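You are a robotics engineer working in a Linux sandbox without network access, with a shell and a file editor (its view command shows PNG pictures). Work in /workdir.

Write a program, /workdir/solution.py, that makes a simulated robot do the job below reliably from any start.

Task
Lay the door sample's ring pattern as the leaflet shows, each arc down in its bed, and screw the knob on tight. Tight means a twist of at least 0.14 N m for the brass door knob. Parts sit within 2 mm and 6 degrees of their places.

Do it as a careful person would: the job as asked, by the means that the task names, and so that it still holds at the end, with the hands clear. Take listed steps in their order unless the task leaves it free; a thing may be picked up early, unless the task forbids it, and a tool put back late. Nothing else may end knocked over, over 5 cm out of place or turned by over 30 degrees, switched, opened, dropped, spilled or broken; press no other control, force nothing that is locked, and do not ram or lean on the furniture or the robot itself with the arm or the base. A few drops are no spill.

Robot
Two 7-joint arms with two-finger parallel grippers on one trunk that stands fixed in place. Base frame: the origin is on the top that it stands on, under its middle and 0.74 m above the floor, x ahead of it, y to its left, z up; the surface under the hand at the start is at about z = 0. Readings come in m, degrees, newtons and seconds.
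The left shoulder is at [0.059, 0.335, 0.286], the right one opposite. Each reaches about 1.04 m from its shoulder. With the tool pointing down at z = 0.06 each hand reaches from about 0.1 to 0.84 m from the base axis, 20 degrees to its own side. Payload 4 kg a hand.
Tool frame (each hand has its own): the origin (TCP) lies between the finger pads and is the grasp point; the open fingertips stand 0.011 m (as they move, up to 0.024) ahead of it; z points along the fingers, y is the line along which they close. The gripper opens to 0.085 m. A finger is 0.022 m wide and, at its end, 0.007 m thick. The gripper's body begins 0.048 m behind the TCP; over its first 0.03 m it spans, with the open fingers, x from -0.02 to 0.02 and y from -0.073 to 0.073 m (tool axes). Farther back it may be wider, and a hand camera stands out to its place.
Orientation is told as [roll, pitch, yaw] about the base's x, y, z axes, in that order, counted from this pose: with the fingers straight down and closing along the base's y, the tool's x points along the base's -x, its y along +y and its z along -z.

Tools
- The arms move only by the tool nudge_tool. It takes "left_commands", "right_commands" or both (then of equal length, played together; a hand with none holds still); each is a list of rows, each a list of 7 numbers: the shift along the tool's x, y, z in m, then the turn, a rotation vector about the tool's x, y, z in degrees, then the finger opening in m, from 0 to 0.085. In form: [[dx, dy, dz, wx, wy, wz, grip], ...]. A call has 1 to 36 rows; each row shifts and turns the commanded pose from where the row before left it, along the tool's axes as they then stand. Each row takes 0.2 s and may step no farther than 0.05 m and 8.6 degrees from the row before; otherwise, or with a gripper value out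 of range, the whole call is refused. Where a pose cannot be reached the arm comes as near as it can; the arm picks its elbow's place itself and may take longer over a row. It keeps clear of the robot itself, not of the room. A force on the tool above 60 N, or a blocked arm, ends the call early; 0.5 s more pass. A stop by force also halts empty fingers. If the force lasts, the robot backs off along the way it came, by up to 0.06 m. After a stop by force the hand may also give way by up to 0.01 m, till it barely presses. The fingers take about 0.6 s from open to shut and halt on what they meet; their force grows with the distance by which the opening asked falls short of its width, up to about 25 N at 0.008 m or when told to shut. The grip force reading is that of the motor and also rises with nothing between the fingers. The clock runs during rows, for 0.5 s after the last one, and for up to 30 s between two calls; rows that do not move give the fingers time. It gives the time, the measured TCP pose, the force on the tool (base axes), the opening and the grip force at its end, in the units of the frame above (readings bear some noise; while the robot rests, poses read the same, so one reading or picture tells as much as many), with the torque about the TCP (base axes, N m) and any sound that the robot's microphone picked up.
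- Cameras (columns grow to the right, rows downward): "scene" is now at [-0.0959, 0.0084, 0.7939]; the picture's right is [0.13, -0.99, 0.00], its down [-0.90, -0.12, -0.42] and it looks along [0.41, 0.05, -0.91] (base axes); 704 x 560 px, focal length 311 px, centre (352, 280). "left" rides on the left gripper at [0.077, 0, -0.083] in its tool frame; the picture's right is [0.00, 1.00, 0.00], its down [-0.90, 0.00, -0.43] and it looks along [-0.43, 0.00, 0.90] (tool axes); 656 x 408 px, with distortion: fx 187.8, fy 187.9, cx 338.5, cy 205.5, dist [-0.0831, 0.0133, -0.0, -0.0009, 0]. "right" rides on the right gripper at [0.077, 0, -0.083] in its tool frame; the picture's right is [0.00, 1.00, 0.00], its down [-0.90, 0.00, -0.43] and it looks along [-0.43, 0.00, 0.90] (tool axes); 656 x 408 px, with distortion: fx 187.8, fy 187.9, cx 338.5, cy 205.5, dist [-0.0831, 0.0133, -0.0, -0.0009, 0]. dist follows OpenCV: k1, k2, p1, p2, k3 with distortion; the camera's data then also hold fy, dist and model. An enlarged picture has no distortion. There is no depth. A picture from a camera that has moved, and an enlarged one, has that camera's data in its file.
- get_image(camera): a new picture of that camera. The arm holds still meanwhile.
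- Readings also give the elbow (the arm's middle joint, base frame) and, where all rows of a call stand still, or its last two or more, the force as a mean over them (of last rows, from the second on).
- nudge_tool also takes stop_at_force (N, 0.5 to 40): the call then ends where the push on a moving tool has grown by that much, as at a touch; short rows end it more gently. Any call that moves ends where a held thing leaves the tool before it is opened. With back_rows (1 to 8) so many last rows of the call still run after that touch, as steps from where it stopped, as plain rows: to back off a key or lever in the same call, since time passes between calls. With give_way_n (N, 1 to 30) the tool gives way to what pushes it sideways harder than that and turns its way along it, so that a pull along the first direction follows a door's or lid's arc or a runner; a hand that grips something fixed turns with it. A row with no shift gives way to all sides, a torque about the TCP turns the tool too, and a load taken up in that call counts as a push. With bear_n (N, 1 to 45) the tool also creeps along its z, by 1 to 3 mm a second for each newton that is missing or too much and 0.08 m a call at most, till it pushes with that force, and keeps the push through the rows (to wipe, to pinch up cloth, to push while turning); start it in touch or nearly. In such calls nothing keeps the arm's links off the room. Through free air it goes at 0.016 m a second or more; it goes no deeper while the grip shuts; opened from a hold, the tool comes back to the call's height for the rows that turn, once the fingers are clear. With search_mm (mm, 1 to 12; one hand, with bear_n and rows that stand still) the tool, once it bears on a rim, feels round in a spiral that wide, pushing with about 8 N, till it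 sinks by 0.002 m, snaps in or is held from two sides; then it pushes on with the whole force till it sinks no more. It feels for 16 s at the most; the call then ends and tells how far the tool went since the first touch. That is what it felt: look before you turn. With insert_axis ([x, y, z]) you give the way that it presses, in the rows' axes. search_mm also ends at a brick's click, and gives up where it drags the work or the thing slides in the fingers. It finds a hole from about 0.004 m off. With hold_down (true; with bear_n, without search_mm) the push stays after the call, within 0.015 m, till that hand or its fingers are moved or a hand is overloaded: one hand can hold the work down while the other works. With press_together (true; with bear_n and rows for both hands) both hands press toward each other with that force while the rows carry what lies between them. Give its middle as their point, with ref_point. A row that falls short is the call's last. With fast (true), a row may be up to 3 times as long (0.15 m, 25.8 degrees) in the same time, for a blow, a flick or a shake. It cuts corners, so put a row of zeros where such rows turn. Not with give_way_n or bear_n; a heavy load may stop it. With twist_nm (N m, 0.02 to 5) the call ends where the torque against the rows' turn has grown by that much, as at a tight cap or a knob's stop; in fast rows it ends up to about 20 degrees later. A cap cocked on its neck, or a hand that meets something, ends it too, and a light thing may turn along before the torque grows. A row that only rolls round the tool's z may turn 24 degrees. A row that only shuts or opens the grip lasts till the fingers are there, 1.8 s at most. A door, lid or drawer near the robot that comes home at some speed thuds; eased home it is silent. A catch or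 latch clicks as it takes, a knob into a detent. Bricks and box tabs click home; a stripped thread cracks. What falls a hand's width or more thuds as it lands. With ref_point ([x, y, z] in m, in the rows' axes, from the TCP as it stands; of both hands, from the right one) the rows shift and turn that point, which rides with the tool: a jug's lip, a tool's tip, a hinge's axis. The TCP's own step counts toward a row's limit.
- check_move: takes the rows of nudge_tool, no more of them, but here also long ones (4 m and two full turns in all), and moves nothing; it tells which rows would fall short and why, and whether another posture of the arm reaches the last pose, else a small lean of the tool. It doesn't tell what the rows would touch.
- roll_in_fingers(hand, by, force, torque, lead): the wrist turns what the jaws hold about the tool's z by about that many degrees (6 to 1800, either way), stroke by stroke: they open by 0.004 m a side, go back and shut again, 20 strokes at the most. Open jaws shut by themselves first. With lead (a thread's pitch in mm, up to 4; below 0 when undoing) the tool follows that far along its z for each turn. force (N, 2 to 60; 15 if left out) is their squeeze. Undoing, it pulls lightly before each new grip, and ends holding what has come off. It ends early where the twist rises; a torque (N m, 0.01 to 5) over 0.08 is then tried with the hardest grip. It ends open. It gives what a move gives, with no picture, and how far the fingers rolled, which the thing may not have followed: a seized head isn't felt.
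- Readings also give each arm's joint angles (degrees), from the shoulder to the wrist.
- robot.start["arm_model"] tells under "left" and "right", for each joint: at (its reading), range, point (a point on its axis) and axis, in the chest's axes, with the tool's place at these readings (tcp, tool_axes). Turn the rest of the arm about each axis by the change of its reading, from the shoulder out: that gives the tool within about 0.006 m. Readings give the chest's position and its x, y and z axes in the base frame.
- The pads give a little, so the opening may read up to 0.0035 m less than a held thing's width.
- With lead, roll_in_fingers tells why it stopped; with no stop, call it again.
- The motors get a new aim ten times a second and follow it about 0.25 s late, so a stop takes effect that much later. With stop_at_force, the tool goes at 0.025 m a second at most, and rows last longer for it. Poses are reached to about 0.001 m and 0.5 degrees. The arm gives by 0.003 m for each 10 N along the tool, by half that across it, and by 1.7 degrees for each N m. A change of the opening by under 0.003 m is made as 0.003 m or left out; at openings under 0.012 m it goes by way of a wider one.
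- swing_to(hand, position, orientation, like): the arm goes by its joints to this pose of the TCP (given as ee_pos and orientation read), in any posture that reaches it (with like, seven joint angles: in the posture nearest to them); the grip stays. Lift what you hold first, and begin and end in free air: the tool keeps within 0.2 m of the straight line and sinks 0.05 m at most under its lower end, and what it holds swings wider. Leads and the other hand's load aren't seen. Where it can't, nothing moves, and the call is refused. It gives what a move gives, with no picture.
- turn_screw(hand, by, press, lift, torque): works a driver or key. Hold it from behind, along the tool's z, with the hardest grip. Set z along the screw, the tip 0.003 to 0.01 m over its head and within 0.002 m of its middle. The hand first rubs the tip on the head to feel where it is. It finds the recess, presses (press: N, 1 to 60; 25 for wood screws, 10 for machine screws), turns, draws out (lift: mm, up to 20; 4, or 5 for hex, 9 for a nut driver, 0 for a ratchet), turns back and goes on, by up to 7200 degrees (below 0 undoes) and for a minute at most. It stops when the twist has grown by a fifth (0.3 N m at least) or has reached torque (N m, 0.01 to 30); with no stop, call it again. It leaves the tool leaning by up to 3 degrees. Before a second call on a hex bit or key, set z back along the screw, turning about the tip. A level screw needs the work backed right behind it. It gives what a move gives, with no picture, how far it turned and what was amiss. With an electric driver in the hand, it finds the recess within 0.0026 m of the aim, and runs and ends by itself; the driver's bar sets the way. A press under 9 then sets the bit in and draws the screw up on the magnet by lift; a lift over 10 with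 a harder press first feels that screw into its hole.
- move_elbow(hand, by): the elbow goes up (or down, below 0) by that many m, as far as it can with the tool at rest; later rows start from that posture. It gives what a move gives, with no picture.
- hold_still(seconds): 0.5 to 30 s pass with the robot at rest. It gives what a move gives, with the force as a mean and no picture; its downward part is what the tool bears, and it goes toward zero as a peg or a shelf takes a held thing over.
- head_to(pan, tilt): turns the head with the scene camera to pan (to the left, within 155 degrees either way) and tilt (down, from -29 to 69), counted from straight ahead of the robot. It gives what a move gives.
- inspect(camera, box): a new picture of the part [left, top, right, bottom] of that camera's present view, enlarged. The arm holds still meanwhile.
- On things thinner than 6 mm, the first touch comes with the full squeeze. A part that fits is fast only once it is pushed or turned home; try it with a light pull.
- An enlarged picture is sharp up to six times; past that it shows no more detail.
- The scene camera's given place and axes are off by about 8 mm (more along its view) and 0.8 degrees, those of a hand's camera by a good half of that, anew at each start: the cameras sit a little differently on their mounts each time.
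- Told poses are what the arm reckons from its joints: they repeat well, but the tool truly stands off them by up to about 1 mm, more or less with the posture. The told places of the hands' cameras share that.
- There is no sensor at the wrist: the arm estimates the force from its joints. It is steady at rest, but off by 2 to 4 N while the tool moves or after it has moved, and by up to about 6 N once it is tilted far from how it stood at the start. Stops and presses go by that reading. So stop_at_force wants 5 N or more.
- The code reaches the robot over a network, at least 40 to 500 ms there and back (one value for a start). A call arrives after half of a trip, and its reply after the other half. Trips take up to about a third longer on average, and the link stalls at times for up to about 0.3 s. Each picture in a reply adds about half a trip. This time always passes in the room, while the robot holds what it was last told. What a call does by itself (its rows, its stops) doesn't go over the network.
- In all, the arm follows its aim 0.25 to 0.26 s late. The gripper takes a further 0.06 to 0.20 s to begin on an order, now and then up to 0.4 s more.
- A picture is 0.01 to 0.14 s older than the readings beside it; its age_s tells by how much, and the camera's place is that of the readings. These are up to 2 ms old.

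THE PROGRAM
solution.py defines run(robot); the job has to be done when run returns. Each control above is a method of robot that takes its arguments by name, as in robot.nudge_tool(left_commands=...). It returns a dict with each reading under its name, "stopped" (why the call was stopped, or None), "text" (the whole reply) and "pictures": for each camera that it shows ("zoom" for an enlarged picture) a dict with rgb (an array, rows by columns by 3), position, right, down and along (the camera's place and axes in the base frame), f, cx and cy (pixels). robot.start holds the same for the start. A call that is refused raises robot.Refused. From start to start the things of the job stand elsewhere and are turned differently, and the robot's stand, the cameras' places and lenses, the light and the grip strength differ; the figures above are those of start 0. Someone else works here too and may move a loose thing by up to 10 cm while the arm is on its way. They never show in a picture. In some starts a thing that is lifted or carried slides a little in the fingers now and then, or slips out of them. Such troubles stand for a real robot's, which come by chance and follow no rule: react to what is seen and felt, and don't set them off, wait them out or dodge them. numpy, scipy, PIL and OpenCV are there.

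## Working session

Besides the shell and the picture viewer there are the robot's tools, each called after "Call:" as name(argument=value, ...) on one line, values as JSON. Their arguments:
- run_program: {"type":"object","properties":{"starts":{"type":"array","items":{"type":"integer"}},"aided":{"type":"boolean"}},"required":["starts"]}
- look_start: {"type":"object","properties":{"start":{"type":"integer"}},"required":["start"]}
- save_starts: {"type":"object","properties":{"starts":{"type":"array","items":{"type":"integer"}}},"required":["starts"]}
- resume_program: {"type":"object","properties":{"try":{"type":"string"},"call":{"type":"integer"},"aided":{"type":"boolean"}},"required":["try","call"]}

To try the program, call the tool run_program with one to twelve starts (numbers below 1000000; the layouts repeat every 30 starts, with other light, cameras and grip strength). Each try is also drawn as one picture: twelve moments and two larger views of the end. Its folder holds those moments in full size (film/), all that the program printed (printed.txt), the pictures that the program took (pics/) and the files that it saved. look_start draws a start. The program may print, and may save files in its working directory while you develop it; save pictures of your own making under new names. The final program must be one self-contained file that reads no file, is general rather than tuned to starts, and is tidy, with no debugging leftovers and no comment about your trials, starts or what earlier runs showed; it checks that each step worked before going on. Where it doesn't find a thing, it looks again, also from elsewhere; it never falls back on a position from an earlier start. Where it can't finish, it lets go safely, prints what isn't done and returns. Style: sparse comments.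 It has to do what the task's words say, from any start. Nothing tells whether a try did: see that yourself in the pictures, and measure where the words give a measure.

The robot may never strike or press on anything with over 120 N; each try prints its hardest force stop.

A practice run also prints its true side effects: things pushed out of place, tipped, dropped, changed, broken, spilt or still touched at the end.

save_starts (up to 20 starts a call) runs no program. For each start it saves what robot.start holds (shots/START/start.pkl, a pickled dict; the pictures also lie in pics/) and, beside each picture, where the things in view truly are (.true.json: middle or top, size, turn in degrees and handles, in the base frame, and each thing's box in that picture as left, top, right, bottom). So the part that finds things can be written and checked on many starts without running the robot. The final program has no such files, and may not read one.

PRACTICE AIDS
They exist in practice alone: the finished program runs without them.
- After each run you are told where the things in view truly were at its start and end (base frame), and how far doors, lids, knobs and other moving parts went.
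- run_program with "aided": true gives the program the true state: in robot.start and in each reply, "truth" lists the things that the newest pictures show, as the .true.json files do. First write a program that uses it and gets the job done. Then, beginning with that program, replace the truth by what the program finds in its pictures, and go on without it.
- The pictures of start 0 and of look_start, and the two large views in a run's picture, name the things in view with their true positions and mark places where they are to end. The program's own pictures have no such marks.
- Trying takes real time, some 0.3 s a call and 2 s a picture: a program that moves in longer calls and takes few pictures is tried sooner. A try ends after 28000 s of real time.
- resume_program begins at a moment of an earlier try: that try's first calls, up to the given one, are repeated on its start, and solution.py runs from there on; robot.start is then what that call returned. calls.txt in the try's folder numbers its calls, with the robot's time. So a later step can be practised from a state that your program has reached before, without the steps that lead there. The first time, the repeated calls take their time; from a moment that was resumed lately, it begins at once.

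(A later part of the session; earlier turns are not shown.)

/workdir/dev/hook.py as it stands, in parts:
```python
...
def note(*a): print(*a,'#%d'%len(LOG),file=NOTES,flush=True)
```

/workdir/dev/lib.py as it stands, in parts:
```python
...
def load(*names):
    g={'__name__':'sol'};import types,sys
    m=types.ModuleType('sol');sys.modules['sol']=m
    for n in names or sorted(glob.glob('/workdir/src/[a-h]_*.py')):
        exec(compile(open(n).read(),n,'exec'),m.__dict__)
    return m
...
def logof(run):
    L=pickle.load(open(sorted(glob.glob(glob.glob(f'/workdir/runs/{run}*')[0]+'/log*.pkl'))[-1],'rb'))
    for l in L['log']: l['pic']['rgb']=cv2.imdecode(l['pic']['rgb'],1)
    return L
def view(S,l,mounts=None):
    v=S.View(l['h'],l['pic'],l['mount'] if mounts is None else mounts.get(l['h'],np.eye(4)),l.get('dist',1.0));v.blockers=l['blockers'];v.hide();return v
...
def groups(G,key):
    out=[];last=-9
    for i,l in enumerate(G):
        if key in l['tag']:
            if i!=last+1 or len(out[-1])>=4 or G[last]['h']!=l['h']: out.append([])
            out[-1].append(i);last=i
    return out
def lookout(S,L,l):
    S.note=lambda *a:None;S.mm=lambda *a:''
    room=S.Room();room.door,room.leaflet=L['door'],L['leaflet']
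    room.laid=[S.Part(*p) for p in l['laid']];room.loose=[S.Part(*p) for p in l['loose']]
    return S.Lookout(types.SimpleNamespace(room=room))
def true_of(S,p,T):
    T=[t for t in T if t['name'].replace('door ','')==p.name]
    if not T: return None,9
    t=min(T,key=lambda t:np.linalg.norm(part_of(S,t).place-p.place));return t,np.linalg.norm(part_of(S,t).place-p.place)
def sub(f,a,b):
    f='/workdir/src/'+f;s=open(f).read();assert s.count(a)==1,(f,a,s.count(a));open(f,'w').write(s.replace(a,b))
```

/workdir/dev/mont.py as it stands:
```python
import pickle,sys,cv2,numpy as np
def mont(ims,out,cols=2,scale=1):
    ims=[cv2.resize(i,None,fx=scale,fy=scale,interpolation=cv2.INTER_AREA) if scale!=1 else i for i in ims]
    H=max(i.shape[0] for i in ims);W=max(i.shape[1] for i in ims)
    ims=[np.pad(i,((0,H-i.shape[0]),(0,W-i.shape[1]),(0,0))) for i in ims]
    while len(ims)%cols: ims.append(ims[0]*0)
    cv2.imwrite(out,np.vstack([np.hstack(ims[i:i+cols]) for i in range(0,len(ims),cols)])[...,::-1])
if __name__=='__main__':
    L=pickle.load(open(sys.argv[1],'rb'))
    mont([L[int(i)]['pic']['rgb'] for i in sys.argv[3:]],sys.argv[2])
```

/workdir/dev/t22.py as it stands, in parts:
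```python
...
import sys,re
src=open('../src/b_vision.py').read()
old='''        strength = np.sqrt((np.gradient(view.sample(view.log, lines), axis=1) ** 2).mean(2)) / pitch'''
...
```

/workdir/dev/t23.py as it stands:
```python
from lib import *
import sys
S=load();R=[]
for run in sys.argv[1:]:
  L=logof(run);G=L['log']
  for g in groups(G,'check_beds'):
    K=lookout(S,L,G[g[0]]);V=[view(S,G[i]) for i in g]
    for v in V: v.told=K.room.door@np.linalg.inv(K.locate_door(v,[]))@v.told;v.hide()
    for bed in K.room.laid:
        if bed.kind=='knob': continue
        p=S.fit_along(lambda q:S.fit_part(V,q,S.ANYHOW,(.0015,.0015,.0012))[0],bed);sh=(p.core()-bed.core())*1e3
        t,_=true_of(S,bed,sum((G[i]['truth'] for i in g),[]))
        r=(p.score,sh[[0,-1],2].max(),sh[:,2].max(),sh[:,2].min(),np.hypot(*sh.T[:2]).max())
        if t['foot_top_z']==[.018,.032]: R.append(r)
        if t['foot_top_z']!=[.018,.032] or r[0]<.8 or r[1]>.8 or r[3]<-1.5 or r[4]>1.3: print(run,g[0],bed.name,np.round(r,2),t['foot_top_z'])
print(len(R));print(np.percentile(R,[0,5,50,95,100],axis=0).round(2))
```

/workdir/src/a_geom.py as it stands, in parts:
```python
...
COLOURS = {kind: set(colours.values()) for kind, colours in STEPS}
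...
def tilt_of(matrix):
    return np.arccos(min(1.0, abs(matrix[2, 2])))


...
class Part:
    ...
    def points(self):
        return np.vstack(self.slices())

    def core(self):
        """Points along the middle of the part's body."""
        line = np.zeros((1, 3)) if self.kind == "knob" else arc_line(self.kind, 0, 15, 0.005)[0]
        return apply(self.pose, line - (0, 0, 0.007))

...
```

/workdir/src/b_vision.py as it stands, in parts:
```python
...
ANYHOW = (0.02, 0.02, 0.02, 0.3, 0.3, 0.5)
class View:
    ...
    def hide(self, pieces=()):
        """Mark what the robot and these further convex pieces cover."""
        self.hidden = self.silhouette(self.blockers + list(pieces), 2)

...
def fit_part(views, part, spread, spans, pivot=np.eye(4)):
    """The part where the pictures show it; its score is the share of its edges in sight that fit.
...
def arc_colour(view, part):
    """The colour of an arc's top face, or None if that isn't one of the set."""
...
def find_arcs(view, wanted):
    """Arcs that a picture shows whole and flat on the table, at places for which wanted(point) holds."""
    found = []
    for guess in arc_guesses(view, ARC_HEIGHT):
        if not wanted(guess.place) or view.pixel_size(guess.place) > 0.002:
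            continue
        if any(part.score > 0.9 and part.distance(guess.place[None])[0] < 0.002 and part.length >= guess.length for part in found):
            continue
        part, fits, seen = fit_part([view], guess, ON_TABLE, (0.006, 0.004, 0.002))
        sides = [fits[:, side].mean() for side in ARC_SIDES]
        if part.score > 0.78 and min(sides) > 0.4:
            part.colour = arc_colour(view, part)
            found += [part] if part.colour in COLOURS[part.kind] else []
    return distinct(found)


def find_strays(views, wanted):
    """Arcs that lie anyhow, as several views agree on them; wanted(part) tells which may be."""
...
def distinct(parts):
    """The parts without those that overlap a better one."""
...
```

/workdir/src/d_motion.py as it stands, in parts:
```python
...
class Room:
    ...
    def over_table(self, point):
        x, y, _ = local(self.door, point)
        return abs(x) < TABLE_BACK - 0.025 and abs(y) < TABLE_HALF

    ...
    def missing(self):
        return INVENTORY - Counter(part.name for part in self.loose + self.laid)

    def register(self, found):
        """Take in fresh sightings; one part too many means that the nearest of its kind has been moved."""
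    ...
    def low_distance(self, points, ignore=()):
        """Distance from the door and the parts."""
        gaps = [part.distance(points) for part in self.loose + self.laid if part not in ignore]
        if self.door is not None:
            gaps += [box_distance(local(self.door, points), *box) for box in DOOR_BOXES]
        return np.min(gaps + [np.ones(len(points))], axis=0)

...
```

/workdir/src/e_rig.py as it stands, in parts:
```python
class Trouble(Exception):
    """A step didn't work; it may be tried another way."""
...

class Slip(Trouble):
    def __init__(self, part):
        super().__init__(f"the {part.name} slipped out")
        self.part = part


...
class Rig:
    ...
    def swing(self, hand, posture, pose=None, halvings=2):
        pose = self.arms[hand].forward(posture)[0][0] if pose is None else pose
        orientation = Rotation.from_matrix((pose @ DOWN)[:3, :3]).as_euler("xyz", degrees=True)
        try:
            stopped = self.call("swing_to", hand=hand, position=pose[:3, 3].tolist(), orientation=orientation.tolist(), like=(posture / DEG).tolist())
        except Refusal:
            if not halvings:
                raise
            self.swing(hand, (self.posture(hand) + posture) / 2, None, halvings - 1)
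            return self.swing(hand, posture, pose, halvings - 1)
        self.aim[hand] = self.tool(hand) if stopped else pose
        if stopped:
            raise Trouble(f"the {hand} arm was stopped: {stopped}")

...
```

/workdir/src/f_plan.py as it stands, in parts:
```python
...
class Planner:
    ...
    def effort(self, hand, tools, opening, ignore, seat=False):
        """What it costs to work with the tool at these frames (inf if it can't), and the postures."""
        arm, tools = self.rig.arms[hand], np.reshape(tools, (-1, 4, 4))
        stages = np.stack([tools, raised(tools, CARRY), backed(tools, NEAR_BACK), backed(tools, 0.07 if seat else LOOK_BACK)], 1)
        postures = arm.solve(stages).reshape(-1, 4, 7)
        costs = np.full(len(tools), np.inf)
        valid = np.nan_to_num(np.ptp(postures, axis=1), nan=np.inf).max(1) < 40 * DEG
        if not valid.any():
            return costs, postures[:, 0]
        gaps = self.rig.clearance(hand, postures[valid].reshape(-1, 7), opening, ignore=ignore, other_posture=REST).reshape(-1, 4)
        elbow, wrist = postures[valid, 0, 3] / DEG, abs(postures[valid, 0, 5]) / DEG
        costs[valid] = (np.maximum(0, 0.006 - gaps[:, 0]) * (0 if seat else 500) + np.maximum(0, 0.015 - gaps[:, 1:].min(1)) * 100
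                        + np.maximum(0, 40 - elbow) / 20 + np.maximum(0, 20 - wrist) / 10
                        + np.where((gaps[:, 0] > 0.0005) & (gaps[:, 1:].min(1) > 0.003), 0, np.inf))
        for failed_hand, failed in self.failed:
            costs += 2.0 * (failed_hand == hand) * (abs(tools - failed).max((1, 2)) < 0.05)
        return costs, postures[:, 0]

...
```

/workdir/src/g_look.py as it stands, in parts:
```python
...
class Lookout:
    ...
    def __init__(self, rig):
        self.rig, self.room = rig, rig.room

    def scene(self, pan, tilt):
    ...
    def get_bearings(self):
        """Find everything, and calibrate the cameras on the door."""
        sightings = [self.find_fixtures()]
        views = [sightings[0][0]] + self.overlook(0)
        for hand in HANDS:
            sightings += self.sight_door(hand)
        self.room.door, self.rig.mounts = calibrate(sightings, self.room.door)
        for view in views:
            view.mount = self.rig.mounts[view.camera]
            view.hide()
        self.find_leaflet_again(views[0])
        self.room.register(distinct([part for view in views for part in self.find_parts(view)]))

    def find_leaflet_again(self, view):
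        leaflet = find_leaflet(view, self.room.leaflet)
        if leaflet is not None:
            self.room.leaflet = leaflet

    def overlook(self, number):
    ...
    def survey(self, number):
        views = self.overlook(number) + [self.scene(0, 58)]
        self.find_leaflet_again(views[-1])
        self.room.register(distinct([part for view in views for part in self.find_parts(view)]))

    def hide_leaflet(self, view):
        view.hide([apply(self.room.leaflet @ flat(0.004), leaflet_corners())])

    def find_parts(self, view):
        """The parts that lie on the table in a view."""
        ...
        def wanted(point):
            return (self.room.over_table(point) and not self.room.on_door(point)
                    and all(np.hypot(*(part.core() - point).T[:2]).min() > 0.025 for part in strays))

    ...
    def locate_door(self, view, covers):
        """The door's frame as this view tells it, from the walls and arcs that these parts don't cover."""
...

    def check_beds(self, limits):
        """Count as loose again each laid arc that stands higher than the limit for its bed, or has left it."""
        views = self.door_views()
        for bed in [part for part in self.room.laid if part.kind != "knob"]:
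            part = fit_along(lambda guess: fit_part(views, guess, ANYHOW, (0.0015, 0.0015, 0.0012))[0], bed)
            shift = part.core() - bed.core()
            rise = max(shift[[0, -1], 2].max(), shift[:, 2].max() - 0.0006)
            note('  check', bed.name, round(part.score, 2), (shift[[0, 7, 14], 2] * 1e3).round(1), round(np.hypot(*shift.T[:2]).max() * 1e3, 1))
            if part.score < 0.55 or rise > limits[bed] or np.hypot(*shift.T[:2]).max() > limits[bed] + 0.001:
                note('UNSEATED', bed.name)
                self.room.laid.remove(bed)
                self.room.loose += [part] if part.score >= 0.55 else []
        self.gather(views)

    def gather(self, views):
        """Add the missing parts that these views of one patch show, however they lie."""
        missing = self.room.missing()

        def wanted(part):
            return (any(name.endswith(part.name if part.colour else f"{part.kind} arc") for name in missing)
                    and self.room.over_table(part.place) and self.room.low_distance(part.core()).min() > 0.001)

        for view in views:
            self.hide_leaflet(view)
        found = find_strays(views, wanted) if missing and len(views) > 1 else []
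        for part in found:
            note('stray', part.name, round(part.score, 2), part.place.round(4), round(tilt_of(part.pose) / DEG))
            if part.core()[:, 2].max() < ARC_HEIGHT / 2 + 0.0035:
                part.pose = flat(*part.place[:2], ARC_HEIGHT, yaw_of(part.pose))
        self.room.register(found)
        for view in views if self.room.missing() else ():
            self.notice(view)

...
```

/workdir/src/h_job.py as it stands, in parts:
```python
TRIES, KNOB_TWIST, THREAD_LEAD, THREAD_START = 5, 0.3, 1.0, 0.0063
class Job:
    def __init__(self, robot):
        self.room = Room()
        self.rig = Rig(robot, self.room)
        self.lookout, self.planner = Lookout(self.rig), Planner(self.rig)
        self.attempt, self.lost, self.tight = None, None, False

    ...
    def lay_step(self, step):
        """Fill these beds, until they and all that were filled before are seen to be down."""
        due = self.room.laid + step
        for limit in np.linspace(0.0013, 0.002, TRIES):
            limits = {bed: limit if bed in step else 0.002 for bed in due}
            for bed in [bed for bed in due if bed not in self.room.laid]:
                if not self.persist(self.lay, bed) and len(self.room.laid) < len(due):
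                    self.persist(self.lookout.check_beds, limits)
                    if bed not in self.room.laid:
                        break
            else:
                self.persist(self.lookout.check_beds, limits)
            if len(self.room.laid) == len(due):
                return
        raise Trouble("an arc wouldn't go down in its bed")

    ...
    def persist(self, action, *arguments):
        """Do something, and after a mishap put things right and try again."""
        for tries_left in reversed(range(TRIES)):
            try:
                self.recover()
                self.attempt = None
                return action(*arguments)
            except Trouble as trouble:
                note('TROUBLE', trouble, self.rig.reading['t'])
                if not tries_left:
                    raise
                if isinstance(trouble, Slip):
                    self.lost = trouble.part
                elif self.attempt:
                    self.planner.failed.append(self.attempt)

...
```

View /workdir/v/a.png

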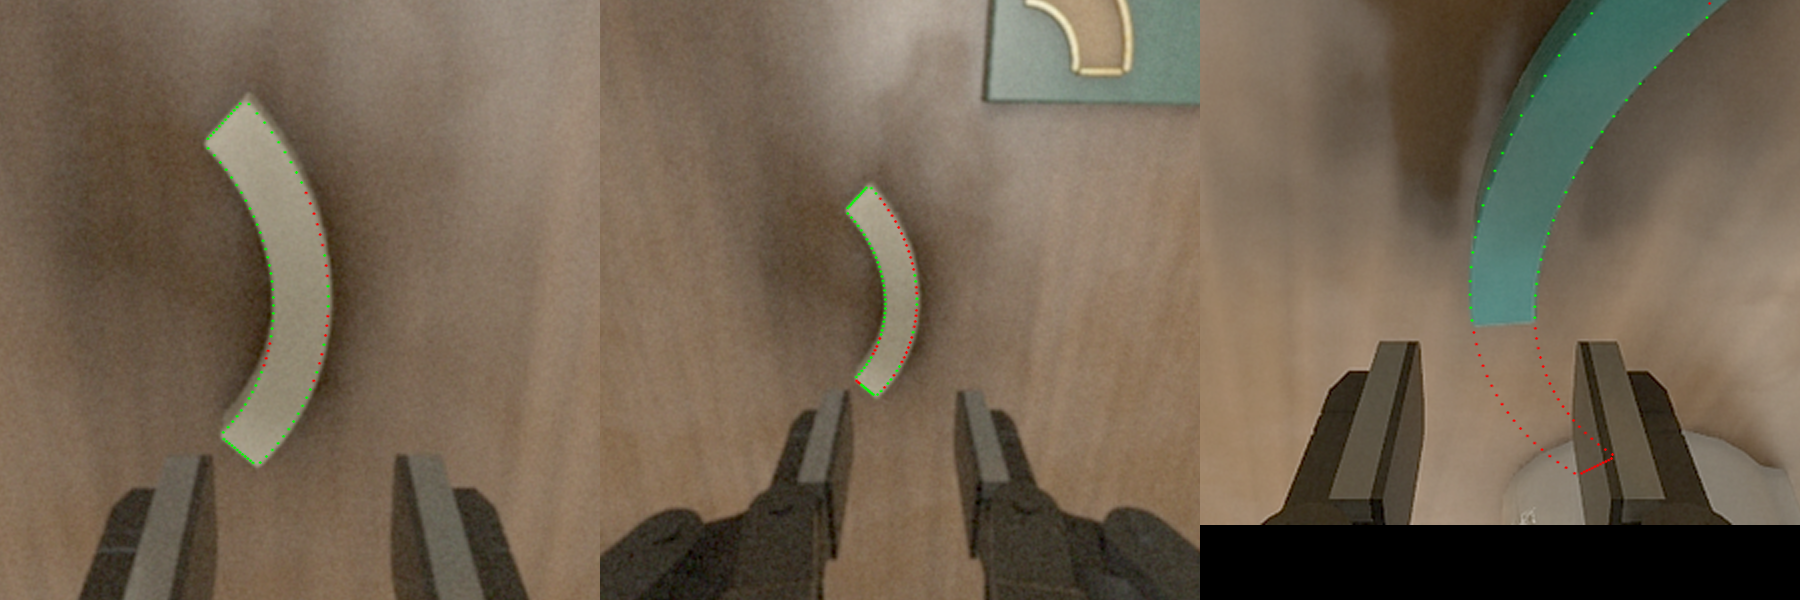

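```bash
cd /workdir/dev; cat > t27.py <<'E'
from lib import *
import sys
S=load()
for run in sys.argv[1:]:
  L=logof(run);G=L['log']
  for g in groups(G,'views_round'):
    K=lookout(S,L,G[g[0]]);V=[view(S,G[i]) for i in g];room=K.room;room.loose=[];T=sum((G[i]['truth'] for i in g),[])
    if 'door_views' in G[g[0]]['tag']:
        for v in V: v.told=room.door@np.linalg.inv(K.locate_door(v,[]))@v.told;v.hide()
    for v in V: K.hide_leaflet(v)
    t0=time.time();F=S.find_strays(V,lambda p:room.over_table(p.place) and room.low_distance(p.core()).min()>.001);t0=time.time()-t0
    for p in F:
        t,d=true_of(S,p,T);P=p.points();gap=min(room.low_distance(P).min(),P[:,2].min())
        _,fits,seen=S.fit_part(V,p,S.ANYHOW,(.0012,))
        if d>.012 or p.score<.9 or t['tilt']>0: print(run,g[0],'PHANTOM' if d>.012 else 'real',p.name,'%.2f'%p.score,'gap %.1f'%(gap*1e3),'tilt %d'%(S.tilt_of(p.pose)/S.DEG),'seen',seen.mean(1).round(1),[(S.arc_colour(v,p) or '-')[0] for v in V],'%.0fs'%t0)
E
python t27.py 018_start5 018_start6
```

```text
018_start5 29 PHANTOM gold corner arc 0.90 gap 23.4 tilt 13 seen [1. 0. 0. 0.] ['g', '-', '-', '-'] 42s
018_start5 29 PHANTOM gold corner arc 0.77 gap -2.6 tilt 37 seen [0.  0.  0.8 0. ] ['-', '-', 'g', '-'] 42s
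018_start5 29 PHANTOM gold middle arc 0.70 gap 1.7 tilt 3 seen [0.8 0.  0.  0. ] ['g', '-', '-', '-'] 42s
018_start5 29 PHANTOM gold corner arc 0.72 gap 20.5 tilt 38 seen [0.  0.  0.9 0.1] ['-', '-', 'g', 'g'] 42s
018_start5 29 PHANTOM cream corner arc 0.69 gap 1.2 tilt 29 seen [0.3 1.  0.  0. ] ['c', 'c', '-', '-'] 42s
018_start5 29 PHANTOM cream corner arc 0.66 gap 19.1 tilt 11 seen [0.4 0.7 0.  0. ] ['c', '-', '-', '-'] 42s
018_start5 57 PHANTOM cream inner arc 0.96 gap -1.6 tilt 2 seen [0.  0.  0.7 0. ] ['-', '-', 'c', '-'] 11s
018_start5 57 PHANTOM teal corner arc 0.96 gap -3.8 tilt 36 seen [0.  0.  0.2 0. ] ['-', '-', 't', '-'] 11s
018_start5 57 PHANTOM gold corner arc 0.88 gap 2.5 tilt 8 seen [0.  0.  0.4 0. ] ['-', '-', 'g', '-'] 11s
018_start5 57 PHANTOM gold corner arc 0.78 gap 11.5 tilt 27 seen [0.4 0.  1.  0. ] ['g', '-', 't', '-'] 11s
018_start5 57 PHANTOM teal inner arc 0.70 gap 23.6 tilt 31 seen [0.6 0.  0.8 0. ] ['t', '-', '-', '-'] 11s
018_start5 57 PHANTOM gold middle arc 0.67 gap -0.6 tilt 2 seen [0.7 0.  1.  0. ] ['t', '-', 'g', '-'] 11s
018_start5 57 PHANTOM gold corner arc 0.72 gap 2.7 tilt 31 seen [0.7 0.  1.  0. ] ['g', '-', 'g', '-'] 11s
018_start5 57 PHANTOM teal corner arc 0.66 gap -3.8 tilt 58 seen [1.  0.9 1.  0.9] ['g', 't', 't', 'g'] 11s
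018_start5 67 PHANTOM gold middle arc 0.95 gap -1.0 tilt 16 seen [0.1 0.8 0.  0. ] ['-', 'g', '-', '-'] 30s
018_start5 67 PHANTOM gold corner arc 0.93 gap -16.3 tilt 33 seen [0.  0.5 0.  0. ] ['-', 'g', '-', '-'] 30s
018_start5 67 PHANTOM gold corner arc 0.86 gap 8.6 tilt 37 seen [0.  0.5 0.  0. ] ['-', 'g', '-', '-'] 30s
018_start5 67 PHANTOM gold corner arc 0.86 gap 2.1 tilt 32 seen [0.  0.5 0.  0. ] ['-', 'g', '-', '-'] 30s
018_start5 67 PHANTOM teal corner arc 0.74 gap -8.7 tilt 48 seen [1.  0.3 1.  1. ] ['g', 't', 't', 'g'] 30s
018_start5 67 PHANTOM teal corner arc 0.73 gap -2.2 tilt 11 seen [0.  0.  0.  0.7] ['-', '-', '-', 't'] 30s
018_start5 67 PHANTOM teal corner arc 0.70 gap 1.2 tilt 46 seen [1.  0.1 1.  1. ] ['g', '-', 't', '-'] 30s
018_start5 90 PHANTOM cream corner arc 0.88 gap 15.2 tilt 21 seen [1. 0. 0.] ['c', '-', '-'] 6s
018_start5 90 PHANTOM cream corner arc 0.88 gap 37.8 tilt 15 seen [0.8 0.  0. ] ['c', '-', '-'] 6s
018_start5 90 PHANTOM gold corner arc 0.88 gap 23.2 tilt 30 seen [1. 0. 0.] ['g', '-', '-'] 6s
018_start5 90 PHANTOM cream corner arc 0.83 gap 19.8 tilt 86 seen [0.3 0.  0.3] ['c', '-', '-'] 6s
018_start5 90 PHANTOM gold corner arc 0.67 gap -0.5 tilt 67 seen [1. 1. 0.] ['g', '-', '-'] 6s
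018_start5 105 PHANTOM cream corner arc 0.84 gap 5.2 tilt 3 seen [0.5 0.  1.  0. ] ['c', '-', 'c', '-'] 24s
018_start5 105 PHANTOM gold corner arc 0.79 gap -1.4 tilt 45 seen [0.  1.  1.  0.5] ['-', 'g', 'g', '-'] 24s
018_start5 105 PHANTOM gold corner arc 0.72 gap 5.4 tilt 50 seen [0.9 0.5 1.  0. ] ['-', 'g', 'g', '-'] 24s
018_start5 105 PHANTOM teal corner arc 0.71 gap 37.6 tilt 37 seen [1.  1.  0.4 0.8] ['-', '-', 't', 't'] 24s
018_start5 105 PHANTOM gold corner arc 0.71 gap -4.3 tilt 48 seen [1.  0.5 1.  0. ] ['-', 'g', 'g', '-'] 24s
018_start5 105 PHANTOM teal corner arc 0.70 gap 18.9 tilt 43 seen [0.9 0.7 1.  1. ] ['t', 't', 't', 't'] 24s
018_start5 105 PHANTOM gold corner arc 0.70 gap 30.9 tilt 38 seen [1.  0.2 1.  1. ] ['g', 't', '-', '-'] 24s
018_start5 105 PHANTOM gold corner arc 0.70 gap 5.3 tilt 50 seen [0.5 0.8 1.  0.3] ['-', 'g', 'g', '-'] 24s
018_start5 105 PHANTOM cream corner arc 0.69 gap 13.4 tilt 3 seen [1.  0.  0.9 0. ] ['c', '-', 'c', '-'] 24s
018_start5 115 PHANTOM gold corner arc 0.71 gap 5.0 tilt 43 seen [1.  1.  0.8 0.6] ['-', 'g', 'g', '-'] 24s
018_start5 115 PHANTOM gold corner arc 0.70 gap -1.2 tilt 51 seen [1. 1. 1. 1.] ['g', 'g', 'g', 'g'] 24s
018_start5 115 PHANTOM gold corner arc 0.69 gap -1.9 tilt 51 seen [1.  0.7 1.  0.1] ['g', 'g', 'g', '-'] 24s
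018_start5 115 PHANTOM gold corner arc 0.66 gap -3.8 tilt 25 seen [1. 1. 1. 1.] ['c', 'g', 'g', 'g'] 24s
018_start5 123 PHANTOM cream corner arc 1.00 gap 47.2 tilt 47 seen [0.  0.5 0.  0. ] ['-', 'c', '-', '-'] 18s
018_start5 123 PHANTOM gold corner arc 0.95 gap 23.2 tilt 8 seen [0.  0.  0.  0.7] ['-', '-', '-', 'g'] 18s
018_start5 123 PHANTOM gold corner arc 0.92 gap 63.3 tilt 45 seen [0.  0.5 0.  0. ] ['-', 'g', '-', '-'] 18s
018_start5 123 PHANTOM teal corner arc 0.85 gap 33.7 tilt 39 seen [0.6 0.  0.6 0. ] ['-', '-', 't', '-'] 18s
018_start5 123 PHANTOM gold corner arc 0.84 gap 3.6 tilt 23 seen [0.  0.  0.  0.7] ['-', '-', '-', 'g'] 18s
018_start5 123 PHANTOM gold corner arc 0.81 gap 26.7 tilt 5 seen [0.  0.2 0.  0.9] ['-', '-', '-', 'g'] 18s
018_start5 123 PHANTOM gold corner arc 0.73 gap 5.2 tilt 23 seen [0.  0.  0.  0.8] ['-', '-', '-', 'g'] 18s
018_start5 123 PHANTOM cream corner arc 0.69 gap -22.6 tilt 30 seen [0. 1. 0. 0.] ['-', 'c', '-', '-'] 18s
018_start5 123 PHANTOM teal corner arc 0.68 gap 8.7 tilt 8 seen [1.  0.  0.5 1. ] ['t', '-', '-', 'g'] 18s
018_start5 123 PHANTOM cream corner arc 0.68 gap -0.6 tilt 32 seen [0. 1. 0. 0.] ['-', 'c', '-', '-'] 18s
018_start5 129 PHANTOM cream corner arc 0.81 gap -2.4 tilt 34 seen [1. 1. 0. 1.] ['c', 'c', '-', 'c'] 27s
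018_start5 129 PHANTOM teal middle arc 0.75 gap 5.8 tilt 28 seen [0.3 0.3 0.8 0.3] ['-', 't', 't', 't'] 27s
018_start5 129 PHANTOM cream middle arc 0.75 gap -7.5 tilt 33 seen [1.  0.1 0.8 0.4] ['-', '-', 'c', 'g'] 27s
018_start5 129 PHANTOM cream inner arc 0.71 gap 19.5 tilt 46 seen [0.  0.  0.7 0.4] ['-', '-', 'c', 't'] 27s
018_start5 129 PHANTOM cream corner arc 0.75 gap -1.8 tilt 25 seen [0.  0.6 0.  0. ] ['-', 'c', '-', '-'] 27s
018_start5 129 PHANTOM gold corner arc 0.73 gap -3.7 tilt 24 seen [1.  0.8 0.  1. ] ['g', 'g', '-', 'c'] 27s
018_start5 129 PHANTOM teal corner arc 0.70 gap 22.4 tilt 28 seen [1.  0.  0.  0.6] ['-', '-', '-', 't'] 27s
018_start5 129 PHANTOM gold corner arc 0.67 gap -65.5 tilt 61 seen [1.  1.  1.  0.4] ['g', 'g', 'g', 't'] 27s
018_start5 140 PHANTOM cream corner arc 0.86 gap 21.2 tilt 64 seen [0. 1. 0. 0.] ['-', 'c', '-', '-'] 23s
018_start5 140 PHANTOM teal corner arc 0.79 gap 5.0 tilt 19 seen [0.  0.9 0.  0. ] ['-', 't', '-', '-'] 23s
018_start5 140 PHANTOM teal corner arc 0.76 gap 37.3 tilt 35 seen [1.  0.8 0.  1. ] ['-', 't', '-', '-'] 23s
018_start5 174 PHANTOM teal corner arc 0.94 gap 7.3 tilt 39 seen [0.  0.  0.5] ['-', '-', 't'] 8s
018_start5 174 PHANTOM gold corner arc 0.88 gap -2.7 tilt 14 seen [0.  0.  0.8] ['-', '-', 'g'] 8s
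018_start5 174 PHANTOM gold corner arc 0.81 gap -3.0 tilt 71 seen [0.9 0.3 1. ] ['g', 'g', 'g'] 8s
018_start5 174 PHANTOM teal corner arc 0.72 gap 3.2 tilt 30 seen [0.7 0.  0. ] ['t', '-', '-'] 8s
018_start5 174 PHANTOM gold corner arc 0.72 gap 22.1 tilt 41 seen [0.  0.  0.8] ['-', '-', 'g'] 8s
018_start5 174 PHANTOM gold corner arc 0.70 gap 33.5 tilt 28 seen [0.2 1.  0. ] ['-', 'g', '-'] 8s
018_start5 186 PHANTOM gold middle arc 0.73 gap -4.1 tilt 10 seen [1. 1. 0. 1.] ['g', 'g', '-', 'c'] 22s
018_start5 186 PHANTOM gold corner arc 0.75 gap 5.9 tilt 47 seen [0.  0.8 1.  0. ] ['-', 'g', 'g', '-'] 22s
018_start5 186 PHANTOM cream middle arc 0.66 gap -7.8 tilt 30 seen [1.  1.  1.  0.5] ['g', 'g', 'c', '-'] 22s
018_start5 186 PHANTOM gold corner arc 0.68 gap 10.4 tilt 47 seen [0.  0.8 0.6 0. ] ['-', 'g', 'g', '-'] 22s
018_start5 186 PHANTOM gold corner arc 0.66 gap -3.7 tilt 25 seen [0.6 1.  1.  1. ] ['t', 'c', 'g', 'g'] 22s
018_start5 197 PHANTOM teal corner arc 0.67 gap 2.4 tilt 42 seen [1.  1.  1.  0.6] ['t', 't', 'g', 't'] 24s
018_start5 197 PHANTOM teal corner arc 0.67 gap 33.2 tilt 37 seen [1.  1.  0.5 0.9] ['-', '-', 'g', 't'] 24s
018_start5 197 PHANTOM gold corner arc 0.66 gap -3.1 tilt 22 seen [1. 1. 1. 1.] ['-', 't', 'g', 'g'] 24s
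018_start6 26 PHANTOM gold corner arc 0.80 gap -12.5 tilt 43 seen [1.  0.  1.  0.6] ['g', '-', 'g', 'g'] 33s
018_start6 26 PHANTOM gold middle arc 0.70 gap -16.2 tilt 36 seen [0.5 1.  0.  0.7] ['g', 'g', '-', 'g'] 33s
018_start6 47 PHANTOM teal middle arc 1.00 gap 5.9 tilt 6 seen [0.  0.  0.6 0. ] ['-', '-', 't', '-'] 44s
018_start6 47 PHANTOM teal middle arc 0.98 gap 20.9 tilt 5 seen [0.  0.  0.6 0. ] ['-', '-', 't', '-'] 44s
018_start6 47 PHANTOM cream corner arc 1.00 gap 10.6 tilt 2 seen [0.  0.8 0.  0. ] ['-', 'c', '-', '-'] 44s
018_start6 47 PHANTOM gold corner arc 0.95 gap 29.3 tilt 6 seen [0.8 0.  0.  0. ] ['g', '-', '-', '-'] 44s
018_start6 47 PHANTOM gold corner arc 0.90 gap 6.7 tilt 4 seen [0.9 0.  0.  0. ] ['g', '-', '-', '-'] 44s
018_start6 47 PHANTOM gold corner arc 0.76 gap 10.4 tilt 1 seen [0.9 0.  0.  0. ] ['g', '-', '-', '-'] 44s
018_start6 47 PHANTOM gold corner arc 0.76 gap 6.2 tilt 37 seen [0.  1.  0.4 0. ] ['-', 'g', 'g', '-'] 44s
018_start6 47 PHANTOM gold corner arc 0.70 gap 16.6 tilt 48 seen [0.  1.  0.3 0. ] ['-', 'g', 'g', '-'] 44s
018_start6 63 PHANTOM teal middle arc 1.00 gap 13.3 tilt 5 seen [0.  0.  0.6 0. ] ['-', '-', 't', '-'] 34s
018_start6 63 PHANTOM cream corner arc 1.00 gap 19.3 tilt 2 seen [0.  0.8 0.  0. ] ['-', 'c', '-', '-'] 34s
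018_start6 63 PHANTOM gold corner arc 0.94 gap 24.5 tilt 6 seen [0.8 0.  0.  0. ] ['g', '-', '-', '-'] 34s
018_start6 63 PHANTOM gold corner arc 0.91 gap 23.9 tilt 40 seen [0. 1. 0. 0.] ['-', 'g', '-', '-'] 34s
018_start6 63 PHANTOM gold corner arc 0.91 gap 2.2 tilt 42 seen [0.  0.6 0.  0. ] ['-', 'g', '-', '-'] 34s
018_start6 63 PHANTOM gold corner arc 0.88 gap 11.0 tilt 4 seen [0.8 0.  0.  0. ] ['g', '-', '-', '-'] 34s
018_start6 74 real gold middle arc 0.97 gap -4.1 tilt 11 seen [1. 1. 1. 1.] ['g', 'g', 'g', 'g'] 27s
018_start6 74 real cream inner arc 0.87 gap -4.5 tilt 1 seen [1.  0.8 1.  0.1] ['c', 'c', 'c', '-'] 27s
018_start6 74 PHANTOM gold corner arc 0.84 gap 5.8 tilt 46 seen [1. 0. 0. 0.] ['g', '-', '-', '-'] 27s
018_start6 74 PHANTOM cream corner arc 0.80 gap -8.2 tilt 60 seen [0.  0.  0.  0.9] ['-', '-', '-', 'c'] 27s
018_start6 74 PHANTOM gold corner arc 0.78 gap 7.6 tilt 40 seen [1. 0. 0. 0.] ['g', '-', '-', '-'] 27s
018_start6 74 PHANTOM teal corner arc 0.74 gap -0.6 tilt 28 seen [0.  0.3 1.  0.5] ['-', 't', 'g', 't'] 27s
018_start6 74 PHANTOM gold corner arc 0.71 gap -3.1 tilt 35 seen [0.  0.6 1.  1. ] ['-', '-', 'g', '-'] 27s
018_start6 74 PHANTOM cream corner arc 0.65 gap 1.0 tilt 11 seen [1.  0.2 1.  0. ] ['c', '-', 'g', '-'] 27s
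018_start6 90 PHANTOM cream corner arc 1.00 gap 11.5 tilt 0 seen [0.  0.  0.8 0. ] ['-', '-', 'c', '-'] 40s
018_start6 90 PHANTOM cream corner arc 1.00 gap 19.6 tilt 1 seen [0.  0.  0.8 0. ] ['-', '-', 'c', '-'] 40s
018_start6 90 PHANTOM gold middle arc 0.73 gap -6.2 tilt 21 seen [0.9 0.3 0.9 0.9] ['g', 'g', 'g', 'g'] 40s
018_start6 90 PHANTOM gold corner arc 0.68 gap -1.6 tilt 48 seen [0.8 0.9 1.  0.1] ['-', 'g', 'g', '-'] 40s
018_start6 90 PHANTOM gold corner arc 0.67 gap 23.6 tilt 38 seen [0. 1. 0. 1.] ['-', 'g', '-', '-'] 40s
018_start6 90 PHANTOM gold corner arc 0.66 gap 7.2 tilt 49 seen [0.9 0.6 1.  0. ] ['-', 'g', 'g', '-'] 40s
018_start6 100 PHANTOM gold corner arc 0.75 gap -18.1 tilt 41 seen [1.  0.  1.  0.7] ['g', '-', 'g', 'g'] 28s
018_start6 100 PHANTOM gold middle arc 0.66 gap -19.8 tilt 35 seen [0.3 1.  0.  1. ] ['g', 'g', '-', 'g'] 28s
018_start6 100 PHANTOM gold corner arc 0.67 gap 20.8 tilt 30 seen [0.7 0.8 0.  0. ] ['g', '-', '-', '-'] 28s
018_start6 132 PHANTOM cream corner arc 1.00 gap 12.3 tilt 0 seen [0.  0.  0.8 0. ] ['-', '-', 'c', '-'] 27s
018_start6 132 PHANTOM cream corner arc 1.00 gap 19.7 tilt 1 seen [0.  0.  0.8 0. ] ['-', '-', 'c', '-'] 27s
018_start6 132 PHANTOM teal corner arc 0.72 gap 37.0 tilt 37 seen [1.  1.  0.4 0.8] ['-', '-', '-', 't'] 27s
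018_start6 132 PHANTOM gold corner arc 0.70 gap 39.4 tilt 37 seen [0.8 0.4 1.  1. ] ['g', '-', '-', '-'] 27s
018_start6 132 PHANTOM gold corner arc 0.69 gap -1.5 tilt 48 seen [0.9 0.7 1.  0.2] ['g', 'g', 'g', 'g'] 27s
018_start6 164 PHANTOM teal corner arc 0.66 gap 1.7 tilt 40 seen [1.  0.  1.  0.4] ['c', '-', 't', 't'] 14s
018_start6 177 PHANTOM gold middle arc 0.69 gap 10.2 tilt 35 seen [0.  0.8 0.  1. ] ['-', 'c', '-', 'g'] 13s
018_start6 177 PHANTOM gold corner arc 0.67 gap 1.0 tilt 39 seen [1. 1. 1. 1.] ['g', 'c', 'g', 'g'] 13s
```

```bash
cd /workdir/dev; python - <<'E'
from lib import *
sub('b_vision.py','''            part.colour = arc_colour(view, part)
            found += [part] if part.score > 0.65 and part.colour and wanted(part) else []
''','''            sights = fit_part(views, part, ANYHOW, (0.0015,))[2]
            colours = [arc_colour(witness, part) for witness, seen in zip(views, sights) if seen.mean() > 0.6]
            if part.score > 0.8 and len(colours) > 1 and len(set(colours)) == 1 and colours[0] in COLOURS[part.kind]:
                part.colour = colours[0]
                found += [part] if wanted(part) else []
''')
sub('g_look.py','''        found = find_strays(views, wanted) if missing and len(views) > 1 else []
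''','''        found = find_strays(views, wanted) if missing and len(views) > 1 else []
        found = [part for part in found if min(self.room.low_distance(part.points()).min(), part.points()[:, 2].min()) < 0.004]
''')
sub('g_look.py','''        self.room.register(distinct([part for view in views for part in self.find_parts(view)]))

    def find_leaflet_again''','''        self.room.register(distinct([part for view in views for part in self.find_parts(view)]))
        for number in range(1, 4):
            if self.room.missing():
                note('search first', dict(self.room.missing()))
                self.survey(number)

    def find_leaflet_again''')
sub('g_look.py','''    def check_beds(self, limits):
        """Count as loose again each laid arc that stands higher than the limit for its bed, or has left it."""
''','''    def check_beds(self):
        """Count as loose again each laid arc that stands proud of its bed, or has left it."""
''')
sub('g_look.py','''            if part.score < 0.55 or rise > limits[bed] or np.hypot(*shift.T[:2]).max() > limits[bed] + 0.001:
''','''            limit = min(0.002, 0.001 + 0.0003 * self.rejected[bed])
            if part.score < 0.55 or rise > limit or np.hypot(*shift.T[:2]).max() > limit + 0.001:
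                self.rejected[bed] += 1
''')
sub('g_look.py','''        self.rig, self.room = rig, rig.room
''','''        self.rig, self.room, self.rejected = rig, rig.room, Counter()
''')
s=open('../src/h_job.py').read();a=s.index('        for limit in np.linspace');b=s.index('            if len(self.room.laid) == len(due):')
open('../src/h_job.py','w').write(s[:a]+'''        for _ in range(2 * TRIES):
            for bed in due:
                if bed not in self.room.laid and not self.persist(self.lay, bed):
                    break
            self.persist(self.lookout.check_beds)
'''+s[b:])
sub('e_rig.py','''class Slip(Trouble):''','''class Bump(Trouble):
    pass


class Slip(Trouble):''')
sub('e_rig.py','raise Trouble(f"the {hand} arm was stopped: {stopped}")','raise Bump(f"the {hand} arm was stopped: {stopped}")')
sub('h_job.py','''                if not tries_left:
                    raise
''','''                self.bumps += isinstance(trouble, Bump)
                if not tries_left or self.bumps > 2:
                    raise
''')
sub('h_job.py','self.planner.failed.append(self.attempt)','self.planner.failed.append((*self.attempt, np.inf if isinstance(trouble, Bump) else 2.0))')
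sub('h_job.py','self.attempt, self.lost, self.tight = None, None, False','self.attempt, self.lost, self.bumps, self.tight = None, None, 0, False')
sub('f_plan.py','''        for failed_hand, failed in self.failed:
            costs += 2.0 * (failed_hand == hand) * (abs(tools - failed).max((1, 2)) < 0.05)
''','''        for failed_hand, failed, penalty in self.failed:
            costs[(failed_hand == hand) & (abs(tools - failed).max((1, 2)) < 0.05)] += penalty
''')
E
cat t18.py | head -30; python t27.py 018_start6 | cut -c1-150
```

```text
from lib import *
import sys
S=load();D=S.DEG
def open_points(v,door,group,covers):
    m=v.silhouette([q for p in covers for q in p.slices()])
    P,N,style=group;ok=np.nan_to_num(v.sample(m,S.apply(door,P[:,None]+N[:,None]*np.array([-.0012,0,.0012])[:,None])),nan=1).max(1)==0
    return P[ok],N[ok],style
for run in sys.argv[1:]:
  L=logof(run);G=L['log'];idx=[i for i,l in enumerate(G) if 'check_beds' in l['tag']]
  for grp in np.split(idx,np.flatnonzero(np.diff(idx)>1)+1):
    V=[view(S,G[i]) for i in grp];laid=[S.Part(*q) for q in G[grp[0]]['laid']];door=G[grp[0]]['door']
    for v in V:
        gs=[open_points(v,door,g,laid) for g in (S.WALLS,S.RIM)]
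        for p in laid:
            P,N=S.arc_edges(p.kind);r=np.linalg.inv(door)@p.pose;gs.append((S.apply(r,P[::2]),N[::2]@r[:3,:3].T,'strongest'))
        gs=[g for g in gs if len(g[0])>8]
        d,fits,seen=S.fit([v],door,gs,(0.001, 0.001, 0.0005, 0.002, 0.002, 0.003),(.003,.002,.0015))
        v.told=door@np.linalg.inv(d)@v.told
        #print('   ',fits.sum(),seen.sum(),mm(S,door,d))
    out=[]
    for p in laid:
        f=S.fit_part(V,p,S.ANYHOW,(.0015,.0015,.0012))[0];r=(f.core()-p.core())*1e3
        out.append('%s%s %.2f %s %.1f'%(p.colour[0],p.kind[0],f.score,r[[0,7,14],2].round(1),np.hypot(*r.T[:2]).max()))
    print(run,' | '.join(out))
018_start6 74 real gold middle arc 0.97 gap -4.1 tilt 11 seen [1. 1. 1. 1.] ['g', 'g', 'g', 'g'] 34s
018_start6 74 real cream inner arc 0.87 gap -4.5 tilt 1 seen [1.  0.8 1.  0.1] ['c', 'c', 'c', '-'] 34s
```

```bash
cd /workdir/dev; python t23.py 014_start0 014_start1 014_start2 015_start0 015_start3 2>&1 | tail -20; cd ..; cat > dev/build.sh <<'E'
cd /workdir; cat src/[a-h]_*.py dev/hook.py dev/${1:-x6}.py > solution.py; python -c "import ast;ast.parse(open('solution.py').read())"
E
cat > dev/ev.sh <<'E'
for d in /workdir/runs/$1*; do echo "-- $(basename $d): $(grep -c == $d/notes.txt) takes, $(grep -c relay $d/notes.txt) relays"; grep -E "TROUBLE|UNSEATED|MOVED|SLID|SEARCH|search|stray|  knob" $d/notes.txt | cut -c1-130 | paste -sd'|'; done
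E
sh dev/build.sh
```

```text
015_start0 58 cream middle arc [ 0.94  2.42  2.42 -0.58  1.45] [0.018, 0.035]
015_start0 82 gold outer arc [ 0.93  3.32  3.32 -0.24  3.81] [0.017, 0.037]
015_start0 114 gold outer arc [ 0.92  3.08  3.08 -0.55  4.08] [0.017, 0.037]
015_start3 49 cream middle arc [ 0.93  2.45  2.45 -0.1   1.48] [0.017, 0.035]
015_start3 77 cream middle arc [0.94 2.13 2.13 0.01 0.52] [0.017, 0.035]
015_start3 101 cream middle arc [0.91 2.16 2.16 0.21 0.69] [0.017, 0.035]
58
[[ 0.9  -0.89 -0.89 -1.24  0.14]
 [ 0.91 -0.59 -0.45 -0.88  0.26]
 [ 0.94 -0.21 -0.08 -0.41  0.5 ]
 [ 1.    0.09  0.35 -0.05  0.97]
 [ 1.    0.31  0.47 -0.02  1.16]]
```

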